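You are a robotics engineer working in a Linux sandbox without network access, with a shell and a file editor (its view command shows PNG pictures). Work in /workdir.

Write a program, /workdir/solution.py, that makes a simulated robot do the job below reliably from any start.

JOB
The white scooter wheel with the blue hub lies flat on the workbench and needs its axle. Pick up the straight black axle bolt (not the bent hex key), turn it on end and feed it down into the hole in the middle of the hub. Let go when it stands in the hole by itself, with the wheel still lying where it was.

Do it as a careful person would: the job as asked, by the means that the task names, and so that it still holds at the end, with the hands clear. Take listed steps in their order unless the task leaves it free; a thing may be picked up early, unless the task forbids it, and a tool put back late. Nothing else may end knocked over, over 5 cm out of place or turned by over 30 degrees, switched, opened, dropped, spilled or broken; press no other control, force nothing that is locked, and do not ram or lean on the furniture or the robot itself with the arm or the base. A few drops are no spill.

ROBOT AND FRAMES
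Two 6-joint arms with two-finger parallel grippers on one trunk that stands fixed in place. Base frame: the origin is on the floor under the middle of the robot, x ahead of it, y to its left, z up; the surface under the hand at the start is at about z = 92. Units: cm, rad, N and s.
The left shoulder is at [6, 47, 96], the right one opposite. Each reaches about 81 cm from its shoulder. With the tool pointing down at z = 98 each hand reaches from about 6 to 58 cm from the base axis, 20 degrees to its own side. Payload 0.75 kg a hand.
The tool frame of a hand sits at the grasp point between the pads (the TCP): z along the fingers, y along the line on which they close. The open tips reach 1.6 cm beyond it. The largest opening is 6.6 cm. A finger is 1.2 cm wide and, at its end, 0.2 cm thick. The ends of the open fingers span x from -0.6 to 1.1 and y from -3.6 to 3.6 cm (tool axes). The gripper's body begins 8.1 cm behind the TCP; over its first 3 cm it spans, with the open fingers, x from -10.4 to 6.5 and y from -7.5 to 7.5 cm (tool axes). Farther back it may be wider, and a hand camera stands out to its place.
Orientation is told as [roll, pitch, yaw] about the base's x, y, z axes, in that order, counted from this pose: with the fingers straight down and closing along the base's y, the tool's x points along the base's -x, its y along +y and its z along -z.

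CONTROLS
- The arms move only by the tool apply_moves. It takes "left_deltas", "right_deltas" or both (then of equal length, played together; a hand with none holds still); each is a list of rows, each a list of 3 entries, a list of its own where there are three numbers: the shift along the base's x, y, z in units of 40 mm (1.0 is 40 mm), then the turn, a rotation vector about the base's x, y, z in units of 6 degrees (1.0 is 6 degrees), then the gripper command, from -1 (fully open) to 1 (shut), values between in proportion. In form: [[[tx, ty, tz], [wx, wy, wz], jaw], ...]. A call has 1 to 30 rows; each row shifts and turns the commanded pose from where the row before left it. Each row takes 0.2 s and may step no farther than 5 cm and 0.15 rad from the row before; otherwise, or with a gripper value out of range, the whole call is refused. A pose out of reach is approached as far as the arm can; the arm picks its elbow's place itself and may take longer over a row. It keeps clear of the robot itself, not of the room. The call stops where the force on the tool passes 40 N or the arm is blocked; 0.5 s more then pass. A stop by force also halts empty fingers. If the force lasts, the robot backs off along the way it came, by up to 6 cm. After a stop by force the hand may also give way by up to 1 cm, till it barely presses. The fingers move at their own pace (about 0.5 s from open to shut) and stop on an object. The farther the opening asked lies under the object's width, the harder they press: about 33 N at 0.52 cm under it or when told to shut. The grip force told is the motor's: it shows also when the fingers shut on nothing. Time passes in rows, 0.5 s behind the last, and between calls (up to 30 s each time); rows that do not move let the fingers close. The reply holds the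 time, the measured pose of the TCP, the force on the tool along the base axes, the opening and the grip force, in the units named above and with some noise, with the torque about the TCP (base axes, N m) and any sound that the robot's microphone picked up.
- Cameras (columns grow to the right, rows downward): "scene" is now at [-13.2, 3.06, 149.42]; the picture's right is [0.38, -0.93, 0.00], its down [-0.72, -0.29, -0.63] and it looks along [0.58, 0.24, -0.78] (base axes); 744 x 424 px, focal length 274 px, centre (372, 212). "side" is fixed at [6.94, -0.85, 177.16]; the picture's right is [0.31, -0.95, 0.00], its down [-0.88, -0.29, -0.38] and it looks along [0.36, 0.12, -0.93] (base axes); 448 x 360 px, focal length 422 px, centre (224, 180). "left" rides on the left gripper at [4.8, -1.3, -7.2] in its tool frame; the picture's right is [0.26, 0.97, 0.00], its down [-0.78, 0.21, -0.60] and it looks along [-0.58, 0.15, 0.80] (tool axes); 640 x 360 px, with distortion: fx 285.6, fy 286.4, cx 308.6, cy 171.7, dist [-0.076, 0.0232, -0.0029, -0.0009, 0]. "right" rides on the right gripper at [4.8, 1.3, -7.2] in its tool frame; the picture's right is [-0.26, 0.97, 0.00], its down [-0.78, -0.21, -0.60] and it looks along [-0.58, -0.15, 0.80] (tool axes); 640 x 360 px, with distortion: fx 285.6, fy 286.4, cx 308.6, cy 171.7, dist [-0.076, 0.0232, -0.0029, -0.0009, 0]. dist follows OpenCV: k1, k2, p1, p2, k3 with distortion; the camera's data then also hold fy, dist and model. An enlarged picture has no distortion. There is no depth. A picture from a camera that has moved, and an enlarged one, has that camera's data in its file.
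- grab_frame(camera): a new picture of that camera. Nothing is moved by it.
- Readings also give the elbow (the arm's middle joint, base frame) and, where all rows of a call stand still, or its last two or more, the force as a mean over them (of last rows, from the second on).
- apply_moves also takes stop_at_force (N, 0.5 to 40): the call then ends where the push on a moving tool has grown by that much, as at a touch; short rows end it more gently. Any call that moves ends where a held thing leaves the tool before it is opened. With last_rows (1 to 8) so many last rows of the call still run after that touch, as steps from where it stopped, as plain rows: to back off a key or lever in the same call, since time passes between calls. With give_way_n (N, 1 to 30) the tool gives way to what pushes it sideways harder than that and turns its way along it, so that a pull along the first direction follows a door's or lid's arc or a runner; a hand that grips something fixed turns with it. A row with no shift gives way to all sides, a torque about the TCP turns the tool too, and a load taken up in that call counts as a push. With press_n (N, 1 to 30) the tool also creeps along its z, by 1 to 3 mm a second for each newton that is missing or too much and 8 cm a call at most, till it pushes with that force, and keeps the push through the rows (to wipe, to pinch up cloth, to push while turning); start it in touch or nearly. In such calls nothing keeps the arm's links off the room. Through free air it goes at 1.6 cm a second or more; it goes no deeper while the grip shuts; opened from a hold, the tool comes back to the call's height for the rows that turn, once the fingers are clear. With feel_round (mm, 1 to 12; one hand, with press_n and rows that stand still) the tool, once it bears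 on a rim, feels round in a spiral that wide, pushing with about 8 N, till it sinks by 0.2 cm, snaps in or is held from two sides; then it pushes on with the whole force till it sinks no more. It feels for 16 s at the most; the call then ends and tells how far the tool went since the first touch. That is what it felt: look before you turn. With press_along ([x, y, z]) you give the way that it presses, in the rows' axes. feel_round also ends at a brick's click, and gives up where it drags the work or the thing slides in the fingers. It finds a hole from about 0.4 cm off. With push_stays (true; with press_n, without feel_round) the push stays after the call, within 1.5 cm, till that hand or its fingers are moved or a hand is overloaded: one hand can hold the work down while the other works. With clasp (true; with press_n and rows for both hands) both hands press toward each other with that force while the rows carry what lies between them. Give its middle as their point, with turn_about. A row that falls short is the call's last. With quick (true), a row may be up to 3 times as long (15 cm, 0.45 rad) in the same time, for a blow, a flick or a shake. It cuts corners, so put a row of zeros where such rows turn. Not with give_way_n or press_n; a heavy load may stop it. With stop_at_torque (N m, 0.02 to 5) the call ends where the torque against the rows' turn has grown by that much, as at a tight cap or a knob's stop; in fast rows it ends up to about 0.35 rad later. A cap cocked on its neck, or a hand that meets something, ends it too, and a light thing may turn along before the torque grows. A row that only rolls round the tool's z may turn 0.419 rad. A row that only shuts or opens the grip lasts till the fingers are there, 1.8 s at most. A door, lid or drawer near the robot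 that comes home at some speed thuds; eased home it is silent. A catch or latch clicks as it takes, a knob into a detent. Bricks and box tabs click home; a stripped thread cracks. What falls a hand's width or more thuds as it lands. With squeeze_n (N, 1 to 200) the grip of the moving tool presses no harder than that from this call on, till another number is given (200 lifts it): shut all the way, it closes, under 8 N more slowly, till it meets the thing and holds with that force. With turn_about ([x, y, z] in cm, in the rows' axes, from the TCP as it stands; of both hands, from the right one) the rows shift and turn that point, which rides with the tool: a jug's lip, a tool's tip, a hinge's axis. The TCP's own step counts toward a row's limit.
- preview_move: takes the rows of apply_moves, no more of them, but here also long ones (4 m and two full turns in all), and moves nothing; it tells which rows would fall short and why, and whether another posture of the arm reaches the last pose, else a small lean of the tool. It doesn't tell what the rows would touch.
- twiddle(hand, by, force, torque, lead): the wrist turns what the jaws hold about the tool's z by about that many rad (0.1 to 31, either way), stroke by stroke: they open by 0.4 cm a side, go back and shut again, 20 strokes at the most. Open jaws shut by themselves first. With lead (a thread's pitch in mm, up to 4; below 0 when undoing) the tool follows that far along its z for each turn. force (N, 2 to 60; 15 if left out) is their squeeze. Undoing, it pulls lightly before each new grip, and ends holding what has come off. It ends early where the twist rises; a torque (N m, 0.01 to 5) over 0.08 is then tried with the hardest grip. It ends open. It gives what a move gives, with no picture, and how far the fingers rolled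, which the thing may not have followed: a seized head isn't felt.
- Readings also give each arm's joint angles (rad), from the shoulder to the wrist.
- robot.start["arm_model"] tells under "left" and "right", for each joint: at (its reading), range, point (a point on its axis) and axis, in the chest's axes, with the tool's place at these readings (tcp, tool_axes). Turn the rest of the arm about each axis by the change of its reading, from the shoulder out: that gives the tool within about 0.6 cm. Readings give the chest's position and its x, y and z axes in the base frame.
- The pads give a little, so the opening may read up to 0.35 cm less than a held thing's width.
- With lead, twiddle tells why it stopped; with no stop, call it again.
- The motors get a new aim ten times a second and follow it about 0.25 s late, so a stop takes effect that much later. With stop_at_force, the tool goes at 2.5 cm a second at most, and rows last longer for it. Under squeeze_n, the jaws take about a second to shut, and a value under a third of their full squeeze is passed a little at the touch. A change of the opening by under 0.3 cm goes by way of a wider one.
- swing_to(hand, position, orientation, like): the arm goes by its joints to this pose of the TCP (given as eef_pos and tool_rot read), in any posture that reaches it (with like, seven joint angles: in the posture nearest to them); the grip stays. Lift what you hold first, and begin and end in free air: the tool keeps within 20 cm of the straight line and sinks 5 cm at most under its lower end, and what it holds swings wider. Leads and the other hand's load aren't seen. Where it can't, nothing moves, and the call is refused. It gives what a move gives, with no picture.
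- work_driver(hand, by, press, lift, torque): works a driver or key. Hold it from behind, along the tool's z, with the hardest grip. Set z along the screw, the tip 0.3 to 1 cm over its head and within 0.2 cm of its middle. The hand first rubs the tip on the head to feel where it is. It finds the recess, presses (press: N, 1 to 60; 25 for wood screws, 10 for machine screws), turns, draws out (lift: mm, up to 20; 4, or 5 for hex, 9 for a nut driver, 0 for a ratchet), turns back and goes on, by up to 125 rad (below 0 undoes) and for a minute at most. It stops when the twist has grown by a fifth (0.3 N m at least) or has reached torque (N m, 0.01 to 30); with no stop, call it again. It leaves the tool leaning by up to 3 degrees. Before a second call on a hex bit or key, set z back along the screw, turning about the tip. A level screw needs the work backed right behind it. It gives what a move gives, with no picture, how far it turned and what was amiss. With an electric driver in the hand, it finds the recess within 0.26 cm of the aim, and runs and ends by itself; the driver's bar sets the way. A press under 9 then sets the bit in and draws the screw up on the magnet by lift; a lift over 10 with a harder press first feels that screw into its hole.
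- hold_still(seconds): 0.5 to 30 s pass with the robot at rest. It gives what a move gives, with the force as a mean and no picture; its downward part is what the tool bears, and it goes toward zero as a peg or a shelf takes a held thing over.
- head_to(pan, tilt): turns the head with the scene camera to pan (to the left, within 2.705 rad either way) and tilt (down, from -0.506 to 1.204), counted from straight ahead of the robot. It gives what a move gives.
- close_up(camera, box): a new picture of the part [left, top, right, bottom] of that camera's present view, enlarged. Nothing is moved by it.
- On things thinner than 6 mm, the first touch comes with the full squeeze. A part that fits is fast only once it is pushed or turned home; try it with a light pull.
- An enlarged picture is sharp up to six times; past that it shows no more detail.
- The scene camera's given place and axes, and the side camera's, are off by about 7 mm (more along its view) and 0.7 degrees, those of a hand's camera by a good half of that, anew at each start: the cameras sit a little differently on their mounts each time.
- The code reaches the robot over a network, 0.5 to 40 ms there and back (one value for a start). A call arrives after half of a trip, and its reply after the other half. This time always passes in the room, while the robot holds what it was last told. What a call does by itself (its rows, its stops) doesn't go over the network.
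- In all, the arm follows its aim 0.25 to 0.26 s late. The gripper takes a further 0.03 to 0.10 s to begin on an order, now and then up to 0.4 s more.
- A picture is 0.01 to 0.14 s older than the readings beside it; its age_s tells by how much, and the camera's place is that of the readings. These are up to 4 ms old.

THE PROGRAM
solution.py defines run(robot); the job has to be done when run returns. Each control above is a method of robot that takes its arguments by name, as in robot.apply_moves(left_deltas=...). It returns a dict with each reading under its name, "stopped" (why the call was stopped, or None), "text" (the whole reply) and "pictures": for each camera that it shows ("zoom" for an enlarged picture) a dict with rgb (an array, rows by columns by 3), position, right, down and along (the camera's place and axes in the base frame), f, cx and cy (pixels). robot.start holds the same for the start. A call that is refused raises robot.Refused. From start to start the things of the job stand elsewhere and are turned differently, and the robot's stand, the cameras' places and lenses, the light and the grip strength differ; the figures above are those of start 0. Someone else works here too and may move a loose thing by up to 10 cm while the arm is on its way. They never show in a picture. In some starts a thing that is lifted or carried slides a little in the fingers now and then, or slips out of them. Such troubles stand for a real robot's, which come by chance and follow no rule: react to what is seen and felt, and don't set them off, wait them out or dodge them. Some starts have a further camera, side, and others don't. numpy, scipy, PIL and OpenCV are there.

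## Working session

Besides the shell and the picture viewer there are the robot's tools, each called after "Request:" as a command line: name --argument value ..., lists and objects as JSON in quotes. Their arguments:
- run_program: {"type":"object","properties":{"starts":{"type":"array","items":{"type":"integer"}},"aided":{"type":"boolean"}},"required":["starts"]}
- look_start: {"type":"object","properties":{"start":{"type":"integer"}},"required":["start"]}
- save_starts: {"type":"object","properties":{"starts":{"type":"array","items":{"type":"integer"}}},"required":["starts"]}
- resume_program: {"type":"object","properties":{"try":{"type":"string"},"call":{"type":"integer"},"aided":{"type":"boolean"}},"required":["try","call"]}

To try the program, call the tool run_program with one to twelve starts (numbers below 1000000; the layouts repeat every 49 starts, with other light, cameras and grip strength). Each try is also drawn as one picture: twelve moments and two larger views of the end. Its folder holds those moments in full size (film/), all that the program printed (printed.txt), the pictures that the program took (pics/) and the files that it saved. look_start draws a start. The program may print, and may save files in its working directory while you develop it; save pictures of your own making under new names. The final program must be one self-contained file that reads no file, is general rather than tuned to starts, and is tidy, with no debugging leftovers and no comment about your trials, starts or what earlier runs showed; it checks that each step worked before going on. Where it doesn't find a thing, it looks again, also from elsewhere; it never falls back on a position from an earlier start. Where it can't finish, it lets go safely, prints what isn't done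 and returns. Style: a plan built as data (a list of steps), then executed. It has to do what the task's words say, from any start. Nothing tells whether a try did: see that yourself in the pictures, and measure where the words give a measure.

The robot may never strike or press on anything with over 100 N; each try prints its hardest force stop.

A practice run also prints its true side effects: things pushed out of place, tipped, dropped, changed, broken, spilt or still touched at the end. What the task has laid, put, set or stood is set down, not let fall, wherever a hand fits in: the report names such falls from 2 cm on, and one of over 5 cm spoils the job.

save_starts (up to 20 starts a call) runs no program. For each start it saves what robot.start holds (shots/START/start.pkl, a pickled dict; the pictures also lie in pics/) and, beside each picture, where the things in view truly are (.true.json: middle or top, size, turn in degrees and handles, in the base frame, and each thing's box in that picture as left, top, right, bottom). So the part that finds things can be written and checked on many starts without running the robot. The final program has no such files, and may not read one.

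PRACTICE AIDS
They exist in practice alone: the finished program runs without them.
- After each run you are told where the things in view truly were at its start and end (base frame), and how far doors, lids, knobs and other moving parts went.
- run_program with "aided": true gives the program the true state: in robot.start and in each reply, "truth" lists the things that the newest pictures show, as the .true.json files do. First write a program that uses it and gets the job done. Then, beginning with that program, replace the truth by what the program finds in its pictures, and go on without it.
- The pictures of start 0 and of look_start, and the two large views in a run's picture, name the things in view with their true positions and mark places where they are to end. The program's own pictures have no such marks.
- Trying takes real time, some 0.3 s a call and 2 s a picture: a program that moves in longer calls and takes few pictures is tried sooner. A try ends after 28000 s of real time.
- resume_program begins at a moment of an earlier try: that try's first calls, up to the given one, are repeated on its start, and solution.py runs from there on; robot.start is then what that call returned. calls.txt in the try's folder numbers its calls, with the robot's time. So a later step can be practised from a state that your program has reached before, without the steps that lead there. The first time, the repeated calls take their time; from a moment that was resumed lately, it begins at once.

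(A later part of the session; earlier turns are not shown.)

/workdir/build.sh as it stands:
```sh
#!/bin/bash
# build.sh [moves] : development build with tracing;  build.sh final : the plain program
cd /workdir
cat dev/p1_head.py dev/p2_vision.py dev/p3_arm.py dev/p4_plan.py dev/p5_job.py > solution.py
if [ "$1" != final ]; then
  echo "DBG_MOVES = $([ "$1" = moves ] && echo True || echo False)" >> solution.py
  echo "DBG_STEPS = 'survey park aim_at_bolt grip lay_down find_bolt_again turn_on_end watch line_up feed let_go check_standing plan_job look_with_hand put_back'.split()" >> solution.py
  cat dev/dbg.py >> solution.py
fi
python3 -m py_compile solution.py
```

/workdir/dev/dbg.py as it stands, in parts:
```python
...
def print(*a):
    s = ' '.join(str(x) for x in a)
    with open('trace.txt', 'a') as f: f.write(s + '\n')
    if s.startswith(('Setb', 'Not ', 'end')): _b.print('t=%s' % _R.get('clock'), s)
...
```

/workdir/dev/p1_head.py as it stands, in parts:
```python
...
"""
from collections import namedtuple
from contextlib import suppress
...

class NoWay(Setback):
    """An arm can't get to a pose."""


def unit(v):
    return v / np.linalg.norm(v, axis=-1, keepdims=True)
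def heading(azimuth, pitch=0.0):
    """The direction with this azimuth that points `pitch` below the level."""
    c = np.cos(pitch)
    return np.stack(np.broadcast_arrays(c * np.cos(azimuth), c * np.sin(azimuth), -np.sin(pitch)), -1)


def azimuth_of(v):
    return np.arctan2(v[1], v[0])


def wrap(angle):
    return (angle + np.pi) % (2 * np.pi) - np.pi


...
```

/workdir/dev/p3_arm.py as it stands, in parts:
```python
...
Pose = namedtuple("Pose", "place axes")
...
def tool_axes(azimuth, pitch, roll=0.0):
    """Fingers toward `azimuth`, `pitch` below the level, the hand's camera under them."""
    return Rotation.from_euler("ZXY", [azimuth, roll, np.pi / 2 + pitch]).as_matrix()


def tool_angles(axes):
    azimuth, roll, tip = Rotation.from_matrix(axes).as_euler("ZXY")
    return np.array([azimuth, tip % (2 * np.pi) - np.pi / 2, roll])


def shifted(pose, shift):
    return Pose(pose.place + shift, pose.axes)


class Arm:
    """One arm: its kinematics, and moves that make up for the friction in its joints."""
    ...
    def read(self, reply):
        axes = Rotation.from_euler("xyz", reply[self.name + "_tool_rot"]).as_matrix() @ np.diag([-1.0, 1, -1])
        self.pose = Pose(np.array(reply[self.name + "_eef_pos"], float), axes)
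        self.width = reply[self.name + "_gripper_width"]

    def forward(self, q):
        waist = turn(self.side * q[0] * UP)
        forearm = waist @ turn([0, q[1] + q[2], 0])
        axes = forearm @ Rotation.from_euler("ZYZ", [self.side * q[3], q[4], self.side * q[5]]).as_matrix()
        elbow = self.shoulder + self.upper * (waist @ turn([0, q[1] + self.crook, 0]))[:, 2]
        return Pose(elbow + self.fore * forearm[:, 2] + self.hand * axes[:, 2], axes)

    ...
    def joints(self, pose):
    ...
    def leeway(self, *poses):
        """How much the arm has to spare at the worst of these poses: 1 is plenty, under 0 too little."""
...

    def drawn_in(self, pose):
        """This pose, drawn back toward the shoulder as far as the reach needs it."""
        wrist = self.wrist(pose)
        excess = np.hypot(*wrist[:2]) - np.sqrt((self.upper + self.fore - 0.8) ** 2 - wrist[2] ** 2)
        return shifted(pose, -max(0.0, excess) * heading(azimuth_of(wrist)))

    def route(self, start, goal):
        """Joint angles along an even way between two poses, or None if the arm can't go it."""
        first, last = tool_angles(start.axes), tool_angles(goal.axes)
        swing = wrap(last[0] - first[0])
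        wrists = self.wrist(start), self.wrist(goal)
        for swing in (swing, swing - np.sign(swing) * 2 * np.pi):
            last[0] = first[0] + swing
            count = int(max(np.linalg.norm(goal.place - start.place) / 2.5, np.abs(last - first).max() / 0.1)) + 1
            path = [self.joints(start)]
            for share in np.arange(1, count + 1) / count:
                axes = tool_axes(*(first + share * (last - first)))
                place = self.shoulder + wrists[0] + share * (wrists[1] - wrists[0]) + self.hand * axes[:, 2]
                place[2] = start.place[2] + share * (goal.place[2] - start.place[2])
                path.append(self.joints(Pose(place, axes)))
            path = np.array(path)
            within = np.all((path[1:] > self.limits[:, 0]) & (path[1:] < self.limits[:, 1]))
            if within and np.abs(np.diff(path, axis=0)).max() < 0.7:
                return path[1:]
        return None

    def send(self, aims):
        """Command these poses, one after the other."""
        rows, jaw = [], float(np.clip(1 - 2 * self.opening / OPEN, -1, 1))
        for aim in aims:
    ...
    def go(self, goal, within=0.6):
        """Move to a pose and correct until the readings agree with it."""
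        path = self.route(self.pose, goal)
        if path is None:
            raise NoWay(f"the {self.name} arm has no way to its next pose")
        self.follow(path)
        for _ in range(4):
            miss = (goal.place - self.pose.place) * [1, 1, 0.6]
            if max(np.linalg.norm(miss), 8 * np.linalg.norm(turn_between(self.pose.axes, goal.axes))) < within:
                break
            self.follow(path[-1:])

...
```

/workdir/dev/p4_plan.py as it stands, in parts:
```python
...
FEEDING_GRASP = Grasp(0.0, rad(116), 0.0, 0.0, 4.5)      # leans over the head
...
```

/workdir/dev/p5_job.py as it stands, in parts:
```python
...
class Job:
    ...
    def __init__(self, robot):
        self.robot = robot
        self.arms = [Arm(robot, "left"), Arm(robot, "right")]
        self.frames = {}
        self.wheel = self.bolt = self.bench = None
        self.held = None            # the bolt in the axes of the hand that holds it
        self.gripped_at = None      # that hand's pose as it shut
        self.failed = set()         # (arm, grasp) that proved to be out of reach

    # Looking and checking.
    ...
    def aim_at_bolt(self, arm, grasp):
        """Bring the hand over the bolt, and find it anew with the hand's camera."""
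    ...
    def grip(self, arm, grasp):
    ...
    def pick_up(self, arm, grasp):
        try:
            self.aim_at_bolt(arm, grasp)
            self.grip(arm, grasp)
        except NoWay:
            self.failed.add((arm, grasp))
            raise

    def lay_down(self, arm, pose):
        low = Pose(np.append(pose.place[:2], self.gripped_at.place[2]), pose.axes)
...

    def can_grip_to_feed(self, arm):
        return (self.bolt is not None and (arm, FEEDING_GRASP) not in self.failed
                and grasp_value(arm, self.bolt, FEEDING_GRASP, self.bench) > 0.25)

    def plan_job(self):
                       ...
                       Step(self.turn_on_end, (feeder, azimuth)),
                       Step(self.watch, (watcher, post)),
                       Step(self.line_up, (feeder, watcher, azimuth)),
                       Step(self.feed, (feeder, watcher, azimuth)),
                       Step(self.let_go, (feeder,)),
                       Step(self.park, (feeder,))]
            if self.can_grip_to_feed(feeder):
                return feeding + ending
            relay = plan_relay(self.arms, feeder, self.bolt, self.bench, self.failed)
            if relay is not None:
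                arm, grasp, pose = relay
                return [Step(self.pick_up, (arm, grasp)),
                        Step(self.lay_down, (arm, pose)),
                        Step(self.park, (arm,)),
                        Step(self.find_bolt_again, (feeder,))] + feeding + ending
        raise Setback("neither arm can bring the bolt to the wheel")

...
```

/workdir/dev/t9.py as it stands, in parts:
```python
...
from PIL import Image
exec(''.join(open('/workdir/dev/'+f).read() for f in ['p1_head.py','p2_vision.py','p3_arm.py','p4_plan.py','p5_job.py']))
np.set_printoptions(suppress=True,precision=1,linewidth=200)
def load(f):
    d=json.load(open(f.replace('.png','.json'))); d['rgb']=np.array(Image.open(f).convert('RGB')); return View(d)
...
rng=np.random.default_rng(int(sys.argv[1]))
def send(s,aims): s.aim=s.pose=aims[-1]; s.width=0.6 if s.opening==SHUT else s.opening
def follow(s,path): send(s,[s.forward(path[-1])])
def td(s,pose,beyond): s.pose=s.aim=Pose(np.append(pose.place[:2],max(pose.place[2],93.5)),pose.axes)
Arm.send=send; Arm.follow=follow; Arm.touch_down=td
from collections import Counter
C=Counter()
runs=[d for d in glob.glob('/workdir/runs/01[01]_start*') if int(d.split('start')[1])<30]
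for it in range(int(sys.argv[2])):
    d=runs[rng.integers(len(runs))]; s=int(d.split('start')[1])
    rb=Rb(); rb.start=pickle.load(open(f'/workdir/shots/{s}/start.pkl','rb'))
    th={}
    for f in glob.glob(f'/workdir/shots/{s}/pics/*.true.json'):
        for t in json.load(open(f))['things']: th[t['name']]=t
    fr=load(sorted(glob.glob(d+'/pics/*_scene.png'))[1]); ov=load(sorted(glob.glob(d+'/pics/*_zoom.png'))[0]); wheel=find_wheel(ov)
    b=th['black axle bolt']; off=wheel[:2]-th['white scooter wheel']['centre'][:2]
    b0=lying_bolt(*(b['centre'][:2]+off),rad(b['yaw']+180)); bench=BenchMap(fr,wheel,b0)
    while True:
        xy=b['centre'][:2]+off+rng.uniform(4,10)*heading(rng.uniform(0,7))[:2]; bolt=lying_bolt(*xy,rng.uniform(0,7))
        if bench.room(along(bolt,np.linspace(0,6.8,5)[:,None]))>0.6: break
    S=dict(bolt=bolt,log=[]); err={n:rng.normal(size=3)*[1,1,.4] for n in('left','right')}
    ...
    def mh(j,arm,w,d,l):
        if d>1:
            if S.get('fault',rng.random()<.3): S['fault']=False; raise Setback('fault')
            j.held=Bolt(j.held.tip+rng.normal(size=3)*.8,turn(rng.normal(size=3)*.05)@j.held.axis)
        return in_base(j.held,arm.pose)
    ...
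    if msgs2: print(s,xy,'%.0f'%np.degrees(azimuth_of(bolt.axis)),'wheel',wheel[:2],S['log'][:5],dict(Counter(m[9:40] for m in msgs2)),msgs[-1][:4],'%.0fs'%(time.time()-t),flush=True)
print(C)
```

```bash
cd /workdir && cat > /tmp/patch_t9.py <<'EOF'
s=open('dev/t9.py').read()
s=s.replace("from collections import Counter\n","""from collections import Counter
import traceback,os
_go=Arm.go
def go(s,goal,within=0.6):
    try: _go(s,goal,within)
    except NoWay:
        if os.environ.get('V') and S.get('nw',0)<2:
            S['nw']=S.get('nw',0)+1
            sys.stdout.write('   NOWAY %s %s\\n      from %s %s q %s\\n      to   %s %s q %s leeway %.2f\\n'%(s.name,[f.name for f in traceback.extract_stack()[2:-1]],s.pose.place,np.degrees(tool_angles(s.pose.axes)),np.degrees(s.joints(s.pose)),goal.place,np.degrees(tool_angles(goal.axes)),np.degrees(s.joints(goal)),s.leeway(goal)))
        raise
Arm.go=go
""")
open('dev/t9.py','w').write(s)
EOF
python3 /tmp/patch_t9.py; (V=1 timeout 500 python3 dev/t9.py 1 120 > /tmp/t9a.txt 2>&1 & V=1 timeout 500 python3 dev/t9.py 2 120 > /tmp/t9b.txt 2>&1; wait; cut -c1-230 /tmp/t9a.txt /tmp/t9b.txt); python3 -c "
import pickle,numpy as np
s=pickle.load(open('shots/0/start.pkl','rb'));print(np.degrees(s['arm_model']['right']['range']))"
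```

```text
   NOWAY left ['execute', 'turn_on_end', 'rise_to']
      from [38.6 12.8 99. ] [-73.6 116.   -0. ] q [ 50.6  45.1  37.2 -11.6 121.3 -26.9]
      to   [ 38.   13.5 103.1] [-73.6 116.   -0. ] q [ 50.6  44.7  29.9 -12.7 128.9 -28.9] leeway -0.26
   NOWAY left ['execute', 'put_back', 'rise_to']
      from [38.6 12.8 99. ] [-73.6 116.   -0. ] q [ 50.6  45.1  37.2 -11.6 121.3 -26.9]
      to   [ 38.   13.4 103. ] [-73.6 116.   -0. ] q [ 50.6  44.9  29.9 -12.7 128.7 -28.9] leeway -0.25
29 [36.3 14.5] -74 wheel [49.8 20.6] [('l', 0, 116, 0, 0)] {'the left arm has no way to its ': 10} Not  0s
   NOWAY right ['execute', 'turn_on_end', 'rise_to']
      from [ 37.6 -12.1  99. ] [ 18.7 116.    0. ] q [ 43.4  43.8  39.7  12.2 119.8  28.6]
      to   [ 37.1 -12.5 103.1] [ 18.7 116.    0. ] q [ 43.4  44.7  29.9  13.6 128.5  31. ] leeway -0.24
   NOWAY right ['execute', 'put_back', 'rise_to']
      from [ 37.6 -12.1  99. ] [ 18.7 116.    0. ] q [ 43.4  43.8  39.7  12.2 119.8  28.6]
      to   [ 37.2 -12.5 103. ] [ 18.7 116.    0. ] q [ 43.4  44.9  29.9  13.5 128.3  31. ] leeway -0.23
22 [ 36.5 -12.9] 19 wheel [50.9  7.6] [('r', 0, 116, 0, 0)] {'the right arm has no way to its': 10} Not  0s
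   NOWAY right ['execute', 'turn_on_end']
      from [ 46.7  -0.5 103.1] [-160.  116.   -0.] q [  53.3   44.7   29.9  -14.    83.4 -147.8]
      to   [ 48.4  11.3 103.1] [71.4 26.   0. ] q [ 48.4  44.3  48.4  41.3  32.1 -47.2] leeway 0.69
   NOWAY right ['execute', 'turn_on_end']
      from [ 46.7  -0.5 103.1] [-160.  116.    0.] q [  53.3   44.7   29.9  -14.    83.4 -147.8]
      to   [ 48.4  11.3 103.1] [71.4 26.   0. ] q [ 48.4  44.3  48.4  41.3  32.1 -47.2] leeway 0.69
5 [48.4 -0. ] -160 wheel [48.7 12.2] [('r', 0, 116, 0, 0), ('r', 0, 116, 0, 0), ('r', 0, 116, 0, 0), ('r', 0, 116, 0, 0), ('r', 0, 116, 0, 0)] {'the right arm has no way to its': 10} Not  4s
Counter({'Done': 117, 'setb': 3, 'skew': 3, 'Not ': 3})
   NOWAY right ['execute', 'turn_on_end', 'rise_to']
      from [ 43.2 -18.   99. ] [ 75.1 116.    0. ] q [ 43.5  42.3  42.4 -14.9 117.1 -35.9]
      to   [ 43.1 -18.1 103.1] [ 75.1 116.    0. ] q [ 43.5  44.7  29.9 -16.7 126.8 -39.1] leeway -0.15
   NOWAY right ['execute', 'put_back', 'rise_to']
      from [ 43.2 -18.   99. ] [ 75.1 116.    0. ] q [ 43.5  42.3  42.4 -14.9 117.1 -35.9]
      to   [ 43.1 -18.1 103. ] [ 75.1 116.    0. ] q [ 43.5  44.9  29.9 -16.6 126.6 -39. ] leeway -0.15
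28 [ 42.4 -18.8] 75 wheel [52.6 -3.2] [('r', 0, 116, 0, 0)] {'the right arm has no way to its': 10} Not  0s
   NOWAY right ['execute', 'turn_on_end', 'rise_to']
      from [ 41.8 -21.2  99. ] [ 34. 116.   0.] q [ 35.5  37.3  51.3   0.7 117.4   1.6]
      to   [ 41.8 -21.2 103.1] [ 34. 116.   0.] q [ 35.5  38.7  40.9   0.8 126.4   1.8] leeway -0.13
   NOWAY right ['execute', 'put_back', 'rise_to']
      from [ 41.8 -21.2  99. ] [ 34. 116.   0.] q [ 35.5  37.3  51.3   0.7 117.4   1.6]
      to   [ 41.8 -21.2 103. ] [ 34. 116.   0.] q [ 35.5  38.6  41.3   0.8 126.    1.8] leeway -0.12
19 [ 40.1 -22.6] 34 wheel [56.9  1.2] [('r', 0, 116, 0, 0)] {'the right arm has no way to its': 10} Not  0s
   NOWAY right ['execute', 'turn_on_end', 'rise_to']
      from [ 47.5 -25.1  99. ] [ 17.5 116.    0. ] q [ 26.2  46.7  34.2   4.6 124.7  10.5]
      to   [ 46.3 -25.7 103.1] [ 17.5 116.    0. ] q [ 26.2  44.7  29.9   5.  131.   11.1] leeway -0.37
   NOWAY right ['execute', 'put_back', 'rise_to']
      from [ 47.5 -25.1  99. ] [ 17.5 116.    0. ] q [ 26.2  46.7  34.2   4.6 124.7  10.5]
      to   [ 46.4 -25.7 103. ] [ 17.5 116.    0. ] q [ 26.2  44.9  29.9   5.  130.9  11.1] leeway -0.36
11 [ 45.6 -26.7] 17 wheel [51.5 -3.4] [('r', 0, 116, 0, 0)] {'the right arm has no way to its': 10} Not  0s
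   NOWAY right ['execute', 'turn_on_end', 'rise_to']
      from [ 43.2 -18.2  99. ] [ 43.4 116.    0. ] q [ 38.7  47.6  32.5  -2.6 125.8  -5.8]
      to   [ 42.  -19.1 103.1] [ 43.4 116.    0. ] q [ 38.7  44.7  29.9  -2.8 131.3  -6.1] leeway -0.38
   NOWAY right ['execute', 'put_back', 'rise_to']
      from [ 43.2 -18.2  99. ] [ 43.4 116.    0. ] q [ 38.7  47.6  32.5  -2.6 125.8  -5.8]
      to   [ 42.1 -19.1 103. ] [ 43.4 116.    0. ] q [ 38.7  44.9  29.9  -2.8 131.2  -6.1] leeway -0.37
28 [ 41.6 -20.2] 43 wheel [52.6 -3.2] [('r', 0, 116, 0, 0)] {'the right arm has no way to its': 10} Not  0s
Counter({'Done': 116, 'skew': 7, 'setb': 4, 'Not ': 4})
[[-175.00021824  175.00021824]
 [-103.99986123   69.9999727 ]
 [   0.            0.        ]
 [   2.00019566  178.00022526]
 [-175.00021824  175.00021824]
 [-105.00024554  125.99972169]
 [-175.00021824  175.00021824]]
```

```bash
cd /workdir && cat > /tmp/patch.py <<'EOF'
import re
def sub(f,a,b,n=1):
    s=open('dev/'+f).read(); assert s.count(a)>=1,(f,a); open('dev/'+f,'w').write(s.replace(a,b) if n==0 else s.replace(a,b,n))
sub('p1_head.py','''class NoWay(Setback):
    """An arm can't get to a pose."""


''','')
sub('p1_head.py','from collections import namedtuple','from collections import Counter, namedtuple')
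sub('p3_arm.py','''    def drawn_in(self, pose):
        """This pose, drawn back toward the shoulder as far as the reach needs it."""
        wrist = self.wrist(pose)
        excess = np.hypot(*wrist[:2]) - np.sqrt((self.upper + self.fore - 0.8) ** 2 - wrist[2] ** 2)
        return shifted(pose, -max(0.0, excess) * heading(azimuth_of(wrist)))
''','''    def eased(self, pose):
        """This pose, drawn back toward the shoulder and unbent as far as the arm needs it."""
        wrist = self.wrist(pose)
        excess = np.hypot(*wrist[:2]) - np.sqrt((self.upper + self.fore - 0.8) ** 2 - wrist[2] ** 2)
        q = self.joints(shifted(pose, -max(0.0, excess) * heading(azimuth_of(wrist))))
        return self.forward(np.clip(q, *(self.limits + [0.06, -0.06]).T))
''')
sub('p3_arm.py','''        for swing in (swing, swing - np.sign(swing) * 2 * np.pi):
            last[0] = first[0] + swing
            count = int(max(np.linalg.norm(goal.place - start.place) / 2.5, np.abs(last - first).max() / 0.1)) + 1
            path = [self.joints(start)]
            for share in np.arange(1, count + 1) / count:
                axes = tool_axes(*(first + share * (last - first)))
''','''        for pitch_lag, swing in product((1, 3), (swing, swing - np.sign(swing) * 2 * np.pi)):
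            last[0] = first[0] + swing
            count = int(max(np.linalg.norm(goal.place - start.place) / 2.5, np.abs(last - first).max() / 0.1)) + 1
            path = [self.joints(start)]
            for share in np.linspace(0, 1, count * pitch_lag + 1)[1:]:
                axes = tool_axes(*(first + share ** np.array([1, pitch_lag, 1]) * (last - first)))
''')
sub('p3_arm.py','raise NoWay','raise Setback')
for f in('p3_arm.py','p4_plan.py','p5_job.py'): sub(f,'drawn_in','eased',0)
sub('p5_job.py','''        self.failed = set()         # (arm, grasp) that proved to be out of reach
''','''        self.picks = []             # (arm, grasp, bolt) of each attempt to pick it up
''')
sub('p5_job.py','''        try:
            self.aim_at_bolt(arm, grasp)
            self.grip(arm, grasp)
        except NoWay:
            self.failed.add((arm, grasp))
            raise
''','''        self.picks.append((arm, grasp, self.bolt))
        self.aim_at_bolt(arm, grasp)
        self.grip(arm, grasp)
''')
sub('p5_job.py','''    def can_grip_to_feed(self, arm):
        return (self.bolt is not None and (arm, FEEDING_GRASP) not in self.failed
''','''    def failed_grasps(self):
        """Each (arm, grasp) that has been tried twice on the bolt where it now lies."""
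        counts = Counter((arm, grasp) for arm, grasp, bolt in self.picks
                         if np.linalg.norm(bolt.tip - self.bolt.tip) < 2.5)
        return {pick for pick, count in counts.items() if count >= 2}

    def can_grip_to_feed(self, arm):
        return (self.bolt is not None and (arm, FEEDING_GRASP) not in self.failed_grasps()
''')
sub('p5_job.py','self.bench, self.failed)','self.bench, self.failed_grasps())')
sub('t9.py','except NoWay:','except Setback:')
EOF
python3 /tmp/patch.py; (V=1 timeout 550 python3 dev/t9.py 1 250 > /tmp/t9a.txt 2>&1 & V=1 timeout 550 python3 dev/t9.py 2 250 > /tmp/t9b.txt 2>&1; wait; cut -c1-230 /tmp/t9a.txt /tmp/t9b.txt)
```

```text
   NOWAY right ['execute', 'turn_on_end']
      from [ 54.9  -8.9 103.1] [-168.5  116.     0. ] q [  42.    44.7   29.9  -13.    82.8 -150.4]
      to   [ 51.    6.  103.1] [76.2 26.   0. ] q [ 41.1  41.   54.4  54.6  39.4 -64.6] leeway 0.96
   NOWAY right ['execute', 'turn_on_end']
      from [ 54.9  -8.9 103.1] [-168.5  116.     0. ] q [  42.    44.7   29.9  -13.    82.8 -150.4]
      to   [ 51.    6.  103.1] [76.2 26.   0. ] q [ 41.1  41.   54.4  54.6  39.4 -64.6] leeway 0.96
21 [58.2 -8.9] -169 wheel [51.2  6.9] [('r', 0, 116, 0, 0), ('r', 0, 116, 0, 0), ('r', 180, 55, 0, 20), ('l', 0, 116, 0, 0)] {'the right arm has no way to its': 2} Done 3s
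Counter({'Done': 250, 'skew': 14, 'setb': 1})
   NOWAY left ['execute', 'pick_up', 'grip']
      from [43.1  0.1 98.5] [ 66.4 116.    0. ] q [ 43.8  49.6  29.9  24.3  90.9 112.6]
      to   [45.4 -0.2 96. ] [ 66.4 116.    0. ] q [ 42.4  61.6  11.2  24.7  97.5 114.2] leeway -0.54
   NOWAY left ['execute', 'pick_up', 'grip']
      from [43.1  0.1 98.5] [ 66.4 116.   -0. ] q [ 43.8  49.6  29.9  24.3  90.9 112.6]
      to   [45.4 -0.2 96. ] [ 66.4 116.    0. ] q [ 42.4  61.6  11.2  24.7  97.5 114.2] leeway -0.54
27 [42.  -1.5] 66 wheel [54.1 12.3] [('l', 0, 116, 0, 0), ('l', 0, 116, 0, 0), ('r', 0, 65, 0, 0), ('l', 0, 116, 0, 0)] {'the left arm has no way to its ': 2} Done 3s
   NOWAY right ['execute', 'turn_on_end']
      from [ 45.2 -17.6 103.1] [-20.2 116.    0. ] q [ 29.   44.7  29.9  22.8 121.   58.4]
      to   [ 54.    1.7 103.1] [77.3 26.   0. ] q [ 35.3  40.8  54.9  58.3  44.9 -70.5] leeway 0.99
   NOWAY right ['execute', 'turn_on_end']
      from [ 45.2 -17.6 103.1] [-20.2 116.    0. ] q [ 29.   44.7  29.9  22.8 121.   58.4]
      to   [ 54.    1.7 103.1] [77.3 26.   0. ] q [ 35.3  40.8  54.9  58.3  44.9 -70.5] leeway 0.99
26 [ 44.9 -16.6] -20 wheel [54.2  2.6] [('r', 0, 116, 0, 0), ('r', 0, 116, 0, 0), ('r', 0, 90, 0, 0), ('l', 0, 116, 0, 0), ('l', 0, 116, 0, 0)] {'the right arm has no way to its': 2} Done 3s
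   NOWAY right ['execute', 'turn_on_end']
      from [ 37.   -8.1 103.1] [-11.6 116.   -0. ] q [ 43.2  44.7  29.9  24.1 118.8  64.1]
      to   [ 54.    1.7 103.1] [77.3 26.   0. ] q [ 35.3  40.8  54.9  58.3  44.9 -70.5] leeway 0.99
   NOWAY right ['execute', 'turn_on_end']
      from [ 37.   -8.1 103.1] [-11.6 116.   -0. ] q [ 43.2  44.7  29.9  24.1 118.8  64.1]
      to   [ 54.    1.7 103.1] [77.3 26.   0. ] q [ 35.3  40.8  54.9  58.3  44.9 -70.5] leeway 0.99
26 [36.5 -9. ] -12 wheel [54.2  2.6] [('r', 0, 116, 0, 0), ('r', 0, 116, 0, 0), ('r', 0, 90, 0, 0), ('l', 0, 116, 0, 0), ('l', 0, 116, 0, 0)] {'the right arm has no way to its': 2} Done 2s
   NOWAY right ['execute', 'pick_up', 'grip']
      from [33.3 -6.3 98.4] [ 18.9 116.    0. ] q [ 50.8  49.7  29.9  15.8 122.   37.7]
      to   [35.  -5.4 95.9] [ 18.9 116.    0. ] q [ 50.   61.7  11.2  16.8 128.5  39.1] leeway -0.54
   NOWAY right ['execute', 'pick_up', 'grip']
      from [33.3 -6.3 98.4] [ 18.9 116.    0. ] q [ 50.8  49.7  29.9  15.8 122.   37.7]
      to   [35.  -5.4 95.9] [ 18.9 116.    0. ] q [ 50.   61.7  11.2  16.8 128.5  39.1] leeway -0.54
5 [33.2 -8.6] 19 wheel [48.7 12.2] [('r', 0, 116, 0, 0), ('r', 0, 116, 0, 0), ('r', 0, 90, 0, 0), ('l', 0, 116, 0, 0)] {'the right arm has no way to its': 2} Done 2s
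Counter({'Done': 250, 'skew': 13, 'setb': 4})
```

```bash
cd /workdir && cat > /tmp/subf.py <<'EOF'
def sub(f,a,b,n=1):
    s=open('/workdir/dev/'+f).read(); assert s.count(a)>=1,(f,a); open('/workdir/dev/'+f,'w').write(s.replace(a,b) if n==0 else s.replace(a,b,n))
EOF
cat > /tmp/patch.py <<'EOF'
from subf import sub
sub('p3_arm.py','product((1, 3), (swing','product((1, 0.5, 3), (swing')
sub('p3_arm.py','np.linspace(0, 1, count * pitch_lag + 1)[1:]','np.arange(1, count + 1) / count')
EOF
python3 /tmp/patch.py; (V=1 timeout 550 python3 dev/t9.py 3 150 > /tmp/t9a.txt 2>&1 & V=1 timeout 550 python3 dev/t9.py 2 250 > /tmp/t9b.txt 2>&1; wait; cut -c1-230 /tmp/t9a.txt /tmp/t9b.txt); ./build.sh moves; cat dev/summ.py
```

```text
   NOWAY right ['execute', 'turn_on_end']
      from [ 50.1  -7.3 103.1] [-86.9 116.    0. ] q [ 34.8  44.7  29.9  21.9  90.9 124.9]
      to   [ 54.    1.7 103.1] [77.3 26.   0. ] q [ 35.3  40.8  54.9  58.3  44.9 -70.5] leeway 0.99
   NOWAY right ['execute', 'turn_on_end']
      from [ 50.1  -7.3 103.1] [-86.9 116.    0. ] q [ 34.8  44.7  29.9  21.9  90.9 124.9]
      to   [ 54.    1.7 103.1] [77.3 26.   0. ] q [ 35.3  40.8  54.9  58.3  44.9 -70.5] leeway 0.99
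26 [49.7 -6.4] -87 wheel [54.2  2.6] [('r', 0, 116, 0, 0), ('r', 0, 116, 0, 0), ('r', 180, 55, 0, 0), ('l', 0, 116, 0, 0)] {'the right arm has no way to its': 2} Done 2s
Counter({'Done': 150, 'skew': 7, 'setb': 1})
   NOWAY left ['execute', 'pick_up', 'grip']
      from [43.1  0.1 98.5] [ 66.4 116.    0. ] q [ 43.8  49.6  29.9  24.3  90.9 112.6]
      to   [45.4 -0.2 96. ] [ 66.4 116.    0. ] q [ 42.4  61.6  11.2  24.7  97.5 114.2] leeway -0.54
   NOWAY left ['execute', 'pick_up', 'grip']
      from [43.1  0.1 98.5] [ 66.4 116.   -0. ] q [ 43.8  49.6  29.9  24.3  90.9 112.6]
      to   [45.4 -0.2 96. ] [ 66.4 116.    0. ] q [ 42.4  61.6  11.2  24.7  97.5 114.2] leeway -0.54
27 [42.  -1.5] 66 wheel [54.1 12.3] [('l', 0, 116, 0, 0), ('l', 0, 116, 0, 0), ('r', 0, 65, 0, 0), ('l', 0, 116, 0, 0)] {'the left arm has no way to its ': 2} Done 2s
   NOWAY right ['execute', 'turn_on_end']
      from [ 45.2 -17.6 103.1] [-20.2 116.    0. ] q [ 29.   44.7  29.9  22.8 121.   58.4]
      to   [ 54.    1.7 103.1] [77.3 26.   0. ] q [ 35.3  40.8  54.9  58.3  44.9 -70.5] leeway 0.99
   NOWAY right ['execute', 'turn_on_end']
      from [ 45.2 -17.6 103.1] [-20.2 116.    0. ] q [ 29.   44.7  29.9  22.8 121.   58.4]
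      to   [ 54.    1.7 103.1] [77.3 26.   0. ] q [ 35.3  40.8  54.9  58.3  44.9 -70.5] leeway 0.99
26 [ 44.9 -16.6] -20 wheel [54.2  2.6] [('r', 0, 116, 0, 0), ('r', 0, 116, 0, 0), ('r', 0, 90, 0, 0), ('l', 0, 116, 0, 0), ('l', 0, 116, 0, 0)] {'the right arm has no way to its': 2} Done 3s
   NOWAY right ['execute', 'turn_on_end']
      from [ 37.   -8.1 103.1] [-11.6 116.   -0. ] q [ 43.2  44.7  29.9  24.1 118.8  64.1]
      to   [ 54.    1.7 103.1] [77.3 26.   0. ] q [ 35.3  40.8  54.9  58.3  44.9 -70.5] leeway 0.99
   NOWAY right ['execute', 'turn_on_end']
      from [ 37.   -8.1 103.1] [-11.6 116.   -0. ] q [ 43.2  44.7  29.9  24.1 118.8  64.1]
      to   [ 54.    1.7 103.1] [77.3 26.   0. ] q [ 35.3  40.8  54.9  58.3  44.9 -70.5] leeway 0.99
26 [36.5 -9. ] -12 wheel [54.2  2.6] [('r', 0, 116, 0, 0), ('r', 0, 116, 0, 0), ('r', 0, 90, 0, 0), ('l', 0, 116, 0, 0), ('l', 0, 116, 0, 0)] {'the right arm has no way to its': 2} Done 2s
   NOWAY right ['execute', 'pick_up', 'grip']
      from [33.3 -6.3 98.4] [ 18.9 116.    0. ] q [ 50.8  49.7  29.9  15.8 122.   37.7]
      to   [35.  -5.4 95.9] [ 18.9 116.    0. ] q [ 50.   61.7  11.2  16.8 128.5  39.1] leeway -0.54
   NOWAY right ['execute', 'pick_up', 'grip']
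      from [33.3 -6.3 98.4] [ 18.9 116.    0. ] q [ 50.8  49.7  29.9  15.8 122.   37.7]
      to   [35.  -5.4 95.9] [ 18.9 116.    0. ] q [ 50.   61.7  11.2  16.8 128.5  39.1] leeway -0.54
5 [33.2 -8.6] 19 wheel [48.7 12.2] [('r', 0, 116, 0, 0), ('r', 0, 116, 0, 0), ('r', 0, 90, 0, 0), ('l', 0, 116, 0, 0)] {'the right arm has no way to its': 2} Done 1s
Counter({'Done': 250, 'skew': 13, 'setb': 4})
import sys,re,json,glob,numpy as np
for d in sorted(sys.argv[1:],key=lambda s:(s.split('_')[0],int(s.split('start')[1].strip('/')))):
    L=open(d+'/trace.txt').read().split('\n')
    out=[]; cur=None; ws=[]
    for l in L:
        m=re.match(r'\[(\w+) t=(\S+)\] (\w+) ?(.*)',l)
        if m:
            n=m[3]
            if n=='grip': out.append('grip:'+m[4].replace('left ','L').replace('right ','R'))
            elif n in('line_up','feed','put_back','lay_down','let_go','check_standing','stand_up','lift_out'): out.append(n[:4])
        elif 'fit_upright_bolt' in l:
            m=re.search(r'-> B\(mid .* tip \[(.*?)\] az \S+ lean (\S+)\) \[(.*?)\]',l)
            s=[float(x) for x in m[3].split()]; z=float(m[1].split()[2])
            out.append('(z%.1f l%.0f s%.2f)'%(z-92,float(m[2]),min(s)))
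        elif l.startswith(('SETB','Setb','Not')): out.append('!!'+l[9:45])
        elif '!!' in l: out.append(l.strip()[:90])
        m=re.search(r'\. \d+ \w+ \d+ P\(\[.*?\] \[(.*?)\]\).* w (0\.\d+|1\.[0-4]\d*) ',l)
        if m: ws.append(float(m[2])); pitch=m[1].split()[1:]
    print(d.split('/')[1], ' '.join(out), 'w',min(ws or [0]),max(ws or [0]),'pitch/roll',pitch if ws else '')
```

```bash
cd /workdir && cat > /tmp/patch.py <<'EOF'
from subf import sub
s=open('/workdir/dev/p3_arm.py').read()
a=s.index('    def route('); b=s.index('    def send(')
s=s[:a]+'''    def route(self, start, goal):
        """Joint angles along an even way between two poses, or None if the arm can't go it."""
        end = self.joints(goal)
        if np.any(end != np.clip(end, *self.limits.T)):
            return None
        first, last = tool_angles(start.axes), tool_angles(goal.axes)
        swing = wrap(last[0] - first[0])
        wrists = self.wrist(start), self.wrist(goal)
        for swing in (swing, swing - np.sign(swing) * 2 * np.pi):
            last[0] = first[0] + swing
            count = int(max(np.linalg.norm(goal.place - start.place) / 2.5, np.abs(last - first).max() / 0.1)) + 1
            path = [self.joints(start)]
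            for share in np.arange(1, count) / count:
                axes = tool_axes(*(first + share * (last - first)))
                place = self.shoulder + wrists[0] + share * (wrists[1] - wrists[0]) + self.hand * axes[:, 2]
                place[2] = start.place[2] + share * (goal.place[2] - start.place[2])
                path.append(self.joints(self.eased(Pose(place, axes))))
            path = np.array(path + [end])
            if np.abs(np.diff(path, axis=0)).max() < 0.7:
                return path[1:]
        return None

'''+s[b:]
open('/workdir/dev/p3_arm.py','w').write(s)
sub('t9.py',"def follow(s,path): send","DIP=[]\ndef follow(s,path):\n    zs=[s.forward(q).place[2] for q in path]; DIP.append(min(zs[-1],s.pose.place[2])-min(zs))\n    send")
sub('t9.py',"print(C)","print(C,np.sort(DIP)[-8:])")
EOF
python3 /tmp/patch.py; (V=1 timeout 550 python3 dev/t9.py 3 250 > /tmp/t9a.txt 2>&1 & V=1 timeout 550 python3 dev/t9.py 2 250 > /tmp/t9b.txt 2>&1; wait; cut -c1-230 /tmp/t9a.txt /tmp/t9b.txt); ./build.sh moves
```

```text
Counter({'Done': 250, 'skew': 16, 'setb': 0}) [0. 0. 0. 0. 0. 0. 0. 0.]
   NOWAY left ['execute', 'pick_up', 'grip']
      from [43.1  0.1 98.5] [ 66.4 116.   -0. ] q [ 43.8  49.6  29.9  24.3  90.9 112.6]
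      to   [45.4 -0.2 96. ] [ 66.4 116.    0. ] q [ 42.4  61.6  11.2  24.7  97.5 114.2] leeway -0.54
   NOWAY left ['execute', 'pick_up', 'grip']
      from [43.1  0.1 98.5] [ 66.4 116.   -0. ] q [ 43.8  49.6  29.9  24.3  90.9 112.6]
      to   [45.4 -0.2 96. ] [ 66.4 116.    0. ] q [ 42.4  61.6  11.2  24.7  97.5 114.2] leeway -0.54
27 [42.  -1.5] 66 wheel [54.1 12.3] [('l', 0, 116, 0, 0), ('l', 0, 116, 0, 0), ('r', 0, 65, 0, 0), ('l', 0, 116, 0, 0)] {'the left arm has no way to its ': 2} Done 3s
   NOWAY right ['execute', 'pick_up', 'grip']
      from [33.3 -6.3 98.4] [ 18.9 116.    0. ] q [ 50.8  49.7  29.9  15.8 122.   37.7]
      to   [35.  -5.4 95.9] [ 18.9 116.    0. ] q [ 50.   61.7  11.2  16.8 128.5  39.1] leeway -0.54
   NOWAY right ['execute', 'pick_up', 'grip']
      from [33.3 -6.3 98.4] [ 18.9 116.    0. ] q [ 50.8  49.7  29.9  15.8 122.   37.7]
      to   [35.  -5.4 95.9] [ 18.9 116.    0. ] q [ 50.   61.7  11.2  16.8 128.5  39.1] leeway -0.54
5 [33.2 -8.6] 19 wheel [48.7 12.2] [('r', 0, 116, 0, 0), ('r', 0, 116, 0, 0), ('r', 0, 90, 0, 0), ('l', 0, 116, 0, 0)] {'the right arm has no way to its': 2} Done 3s
Counter({'Done': 250, 'skew': 13, 'setb': 2}) [0. 0. 0. 0. 0. 0. 0. 0.]
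```

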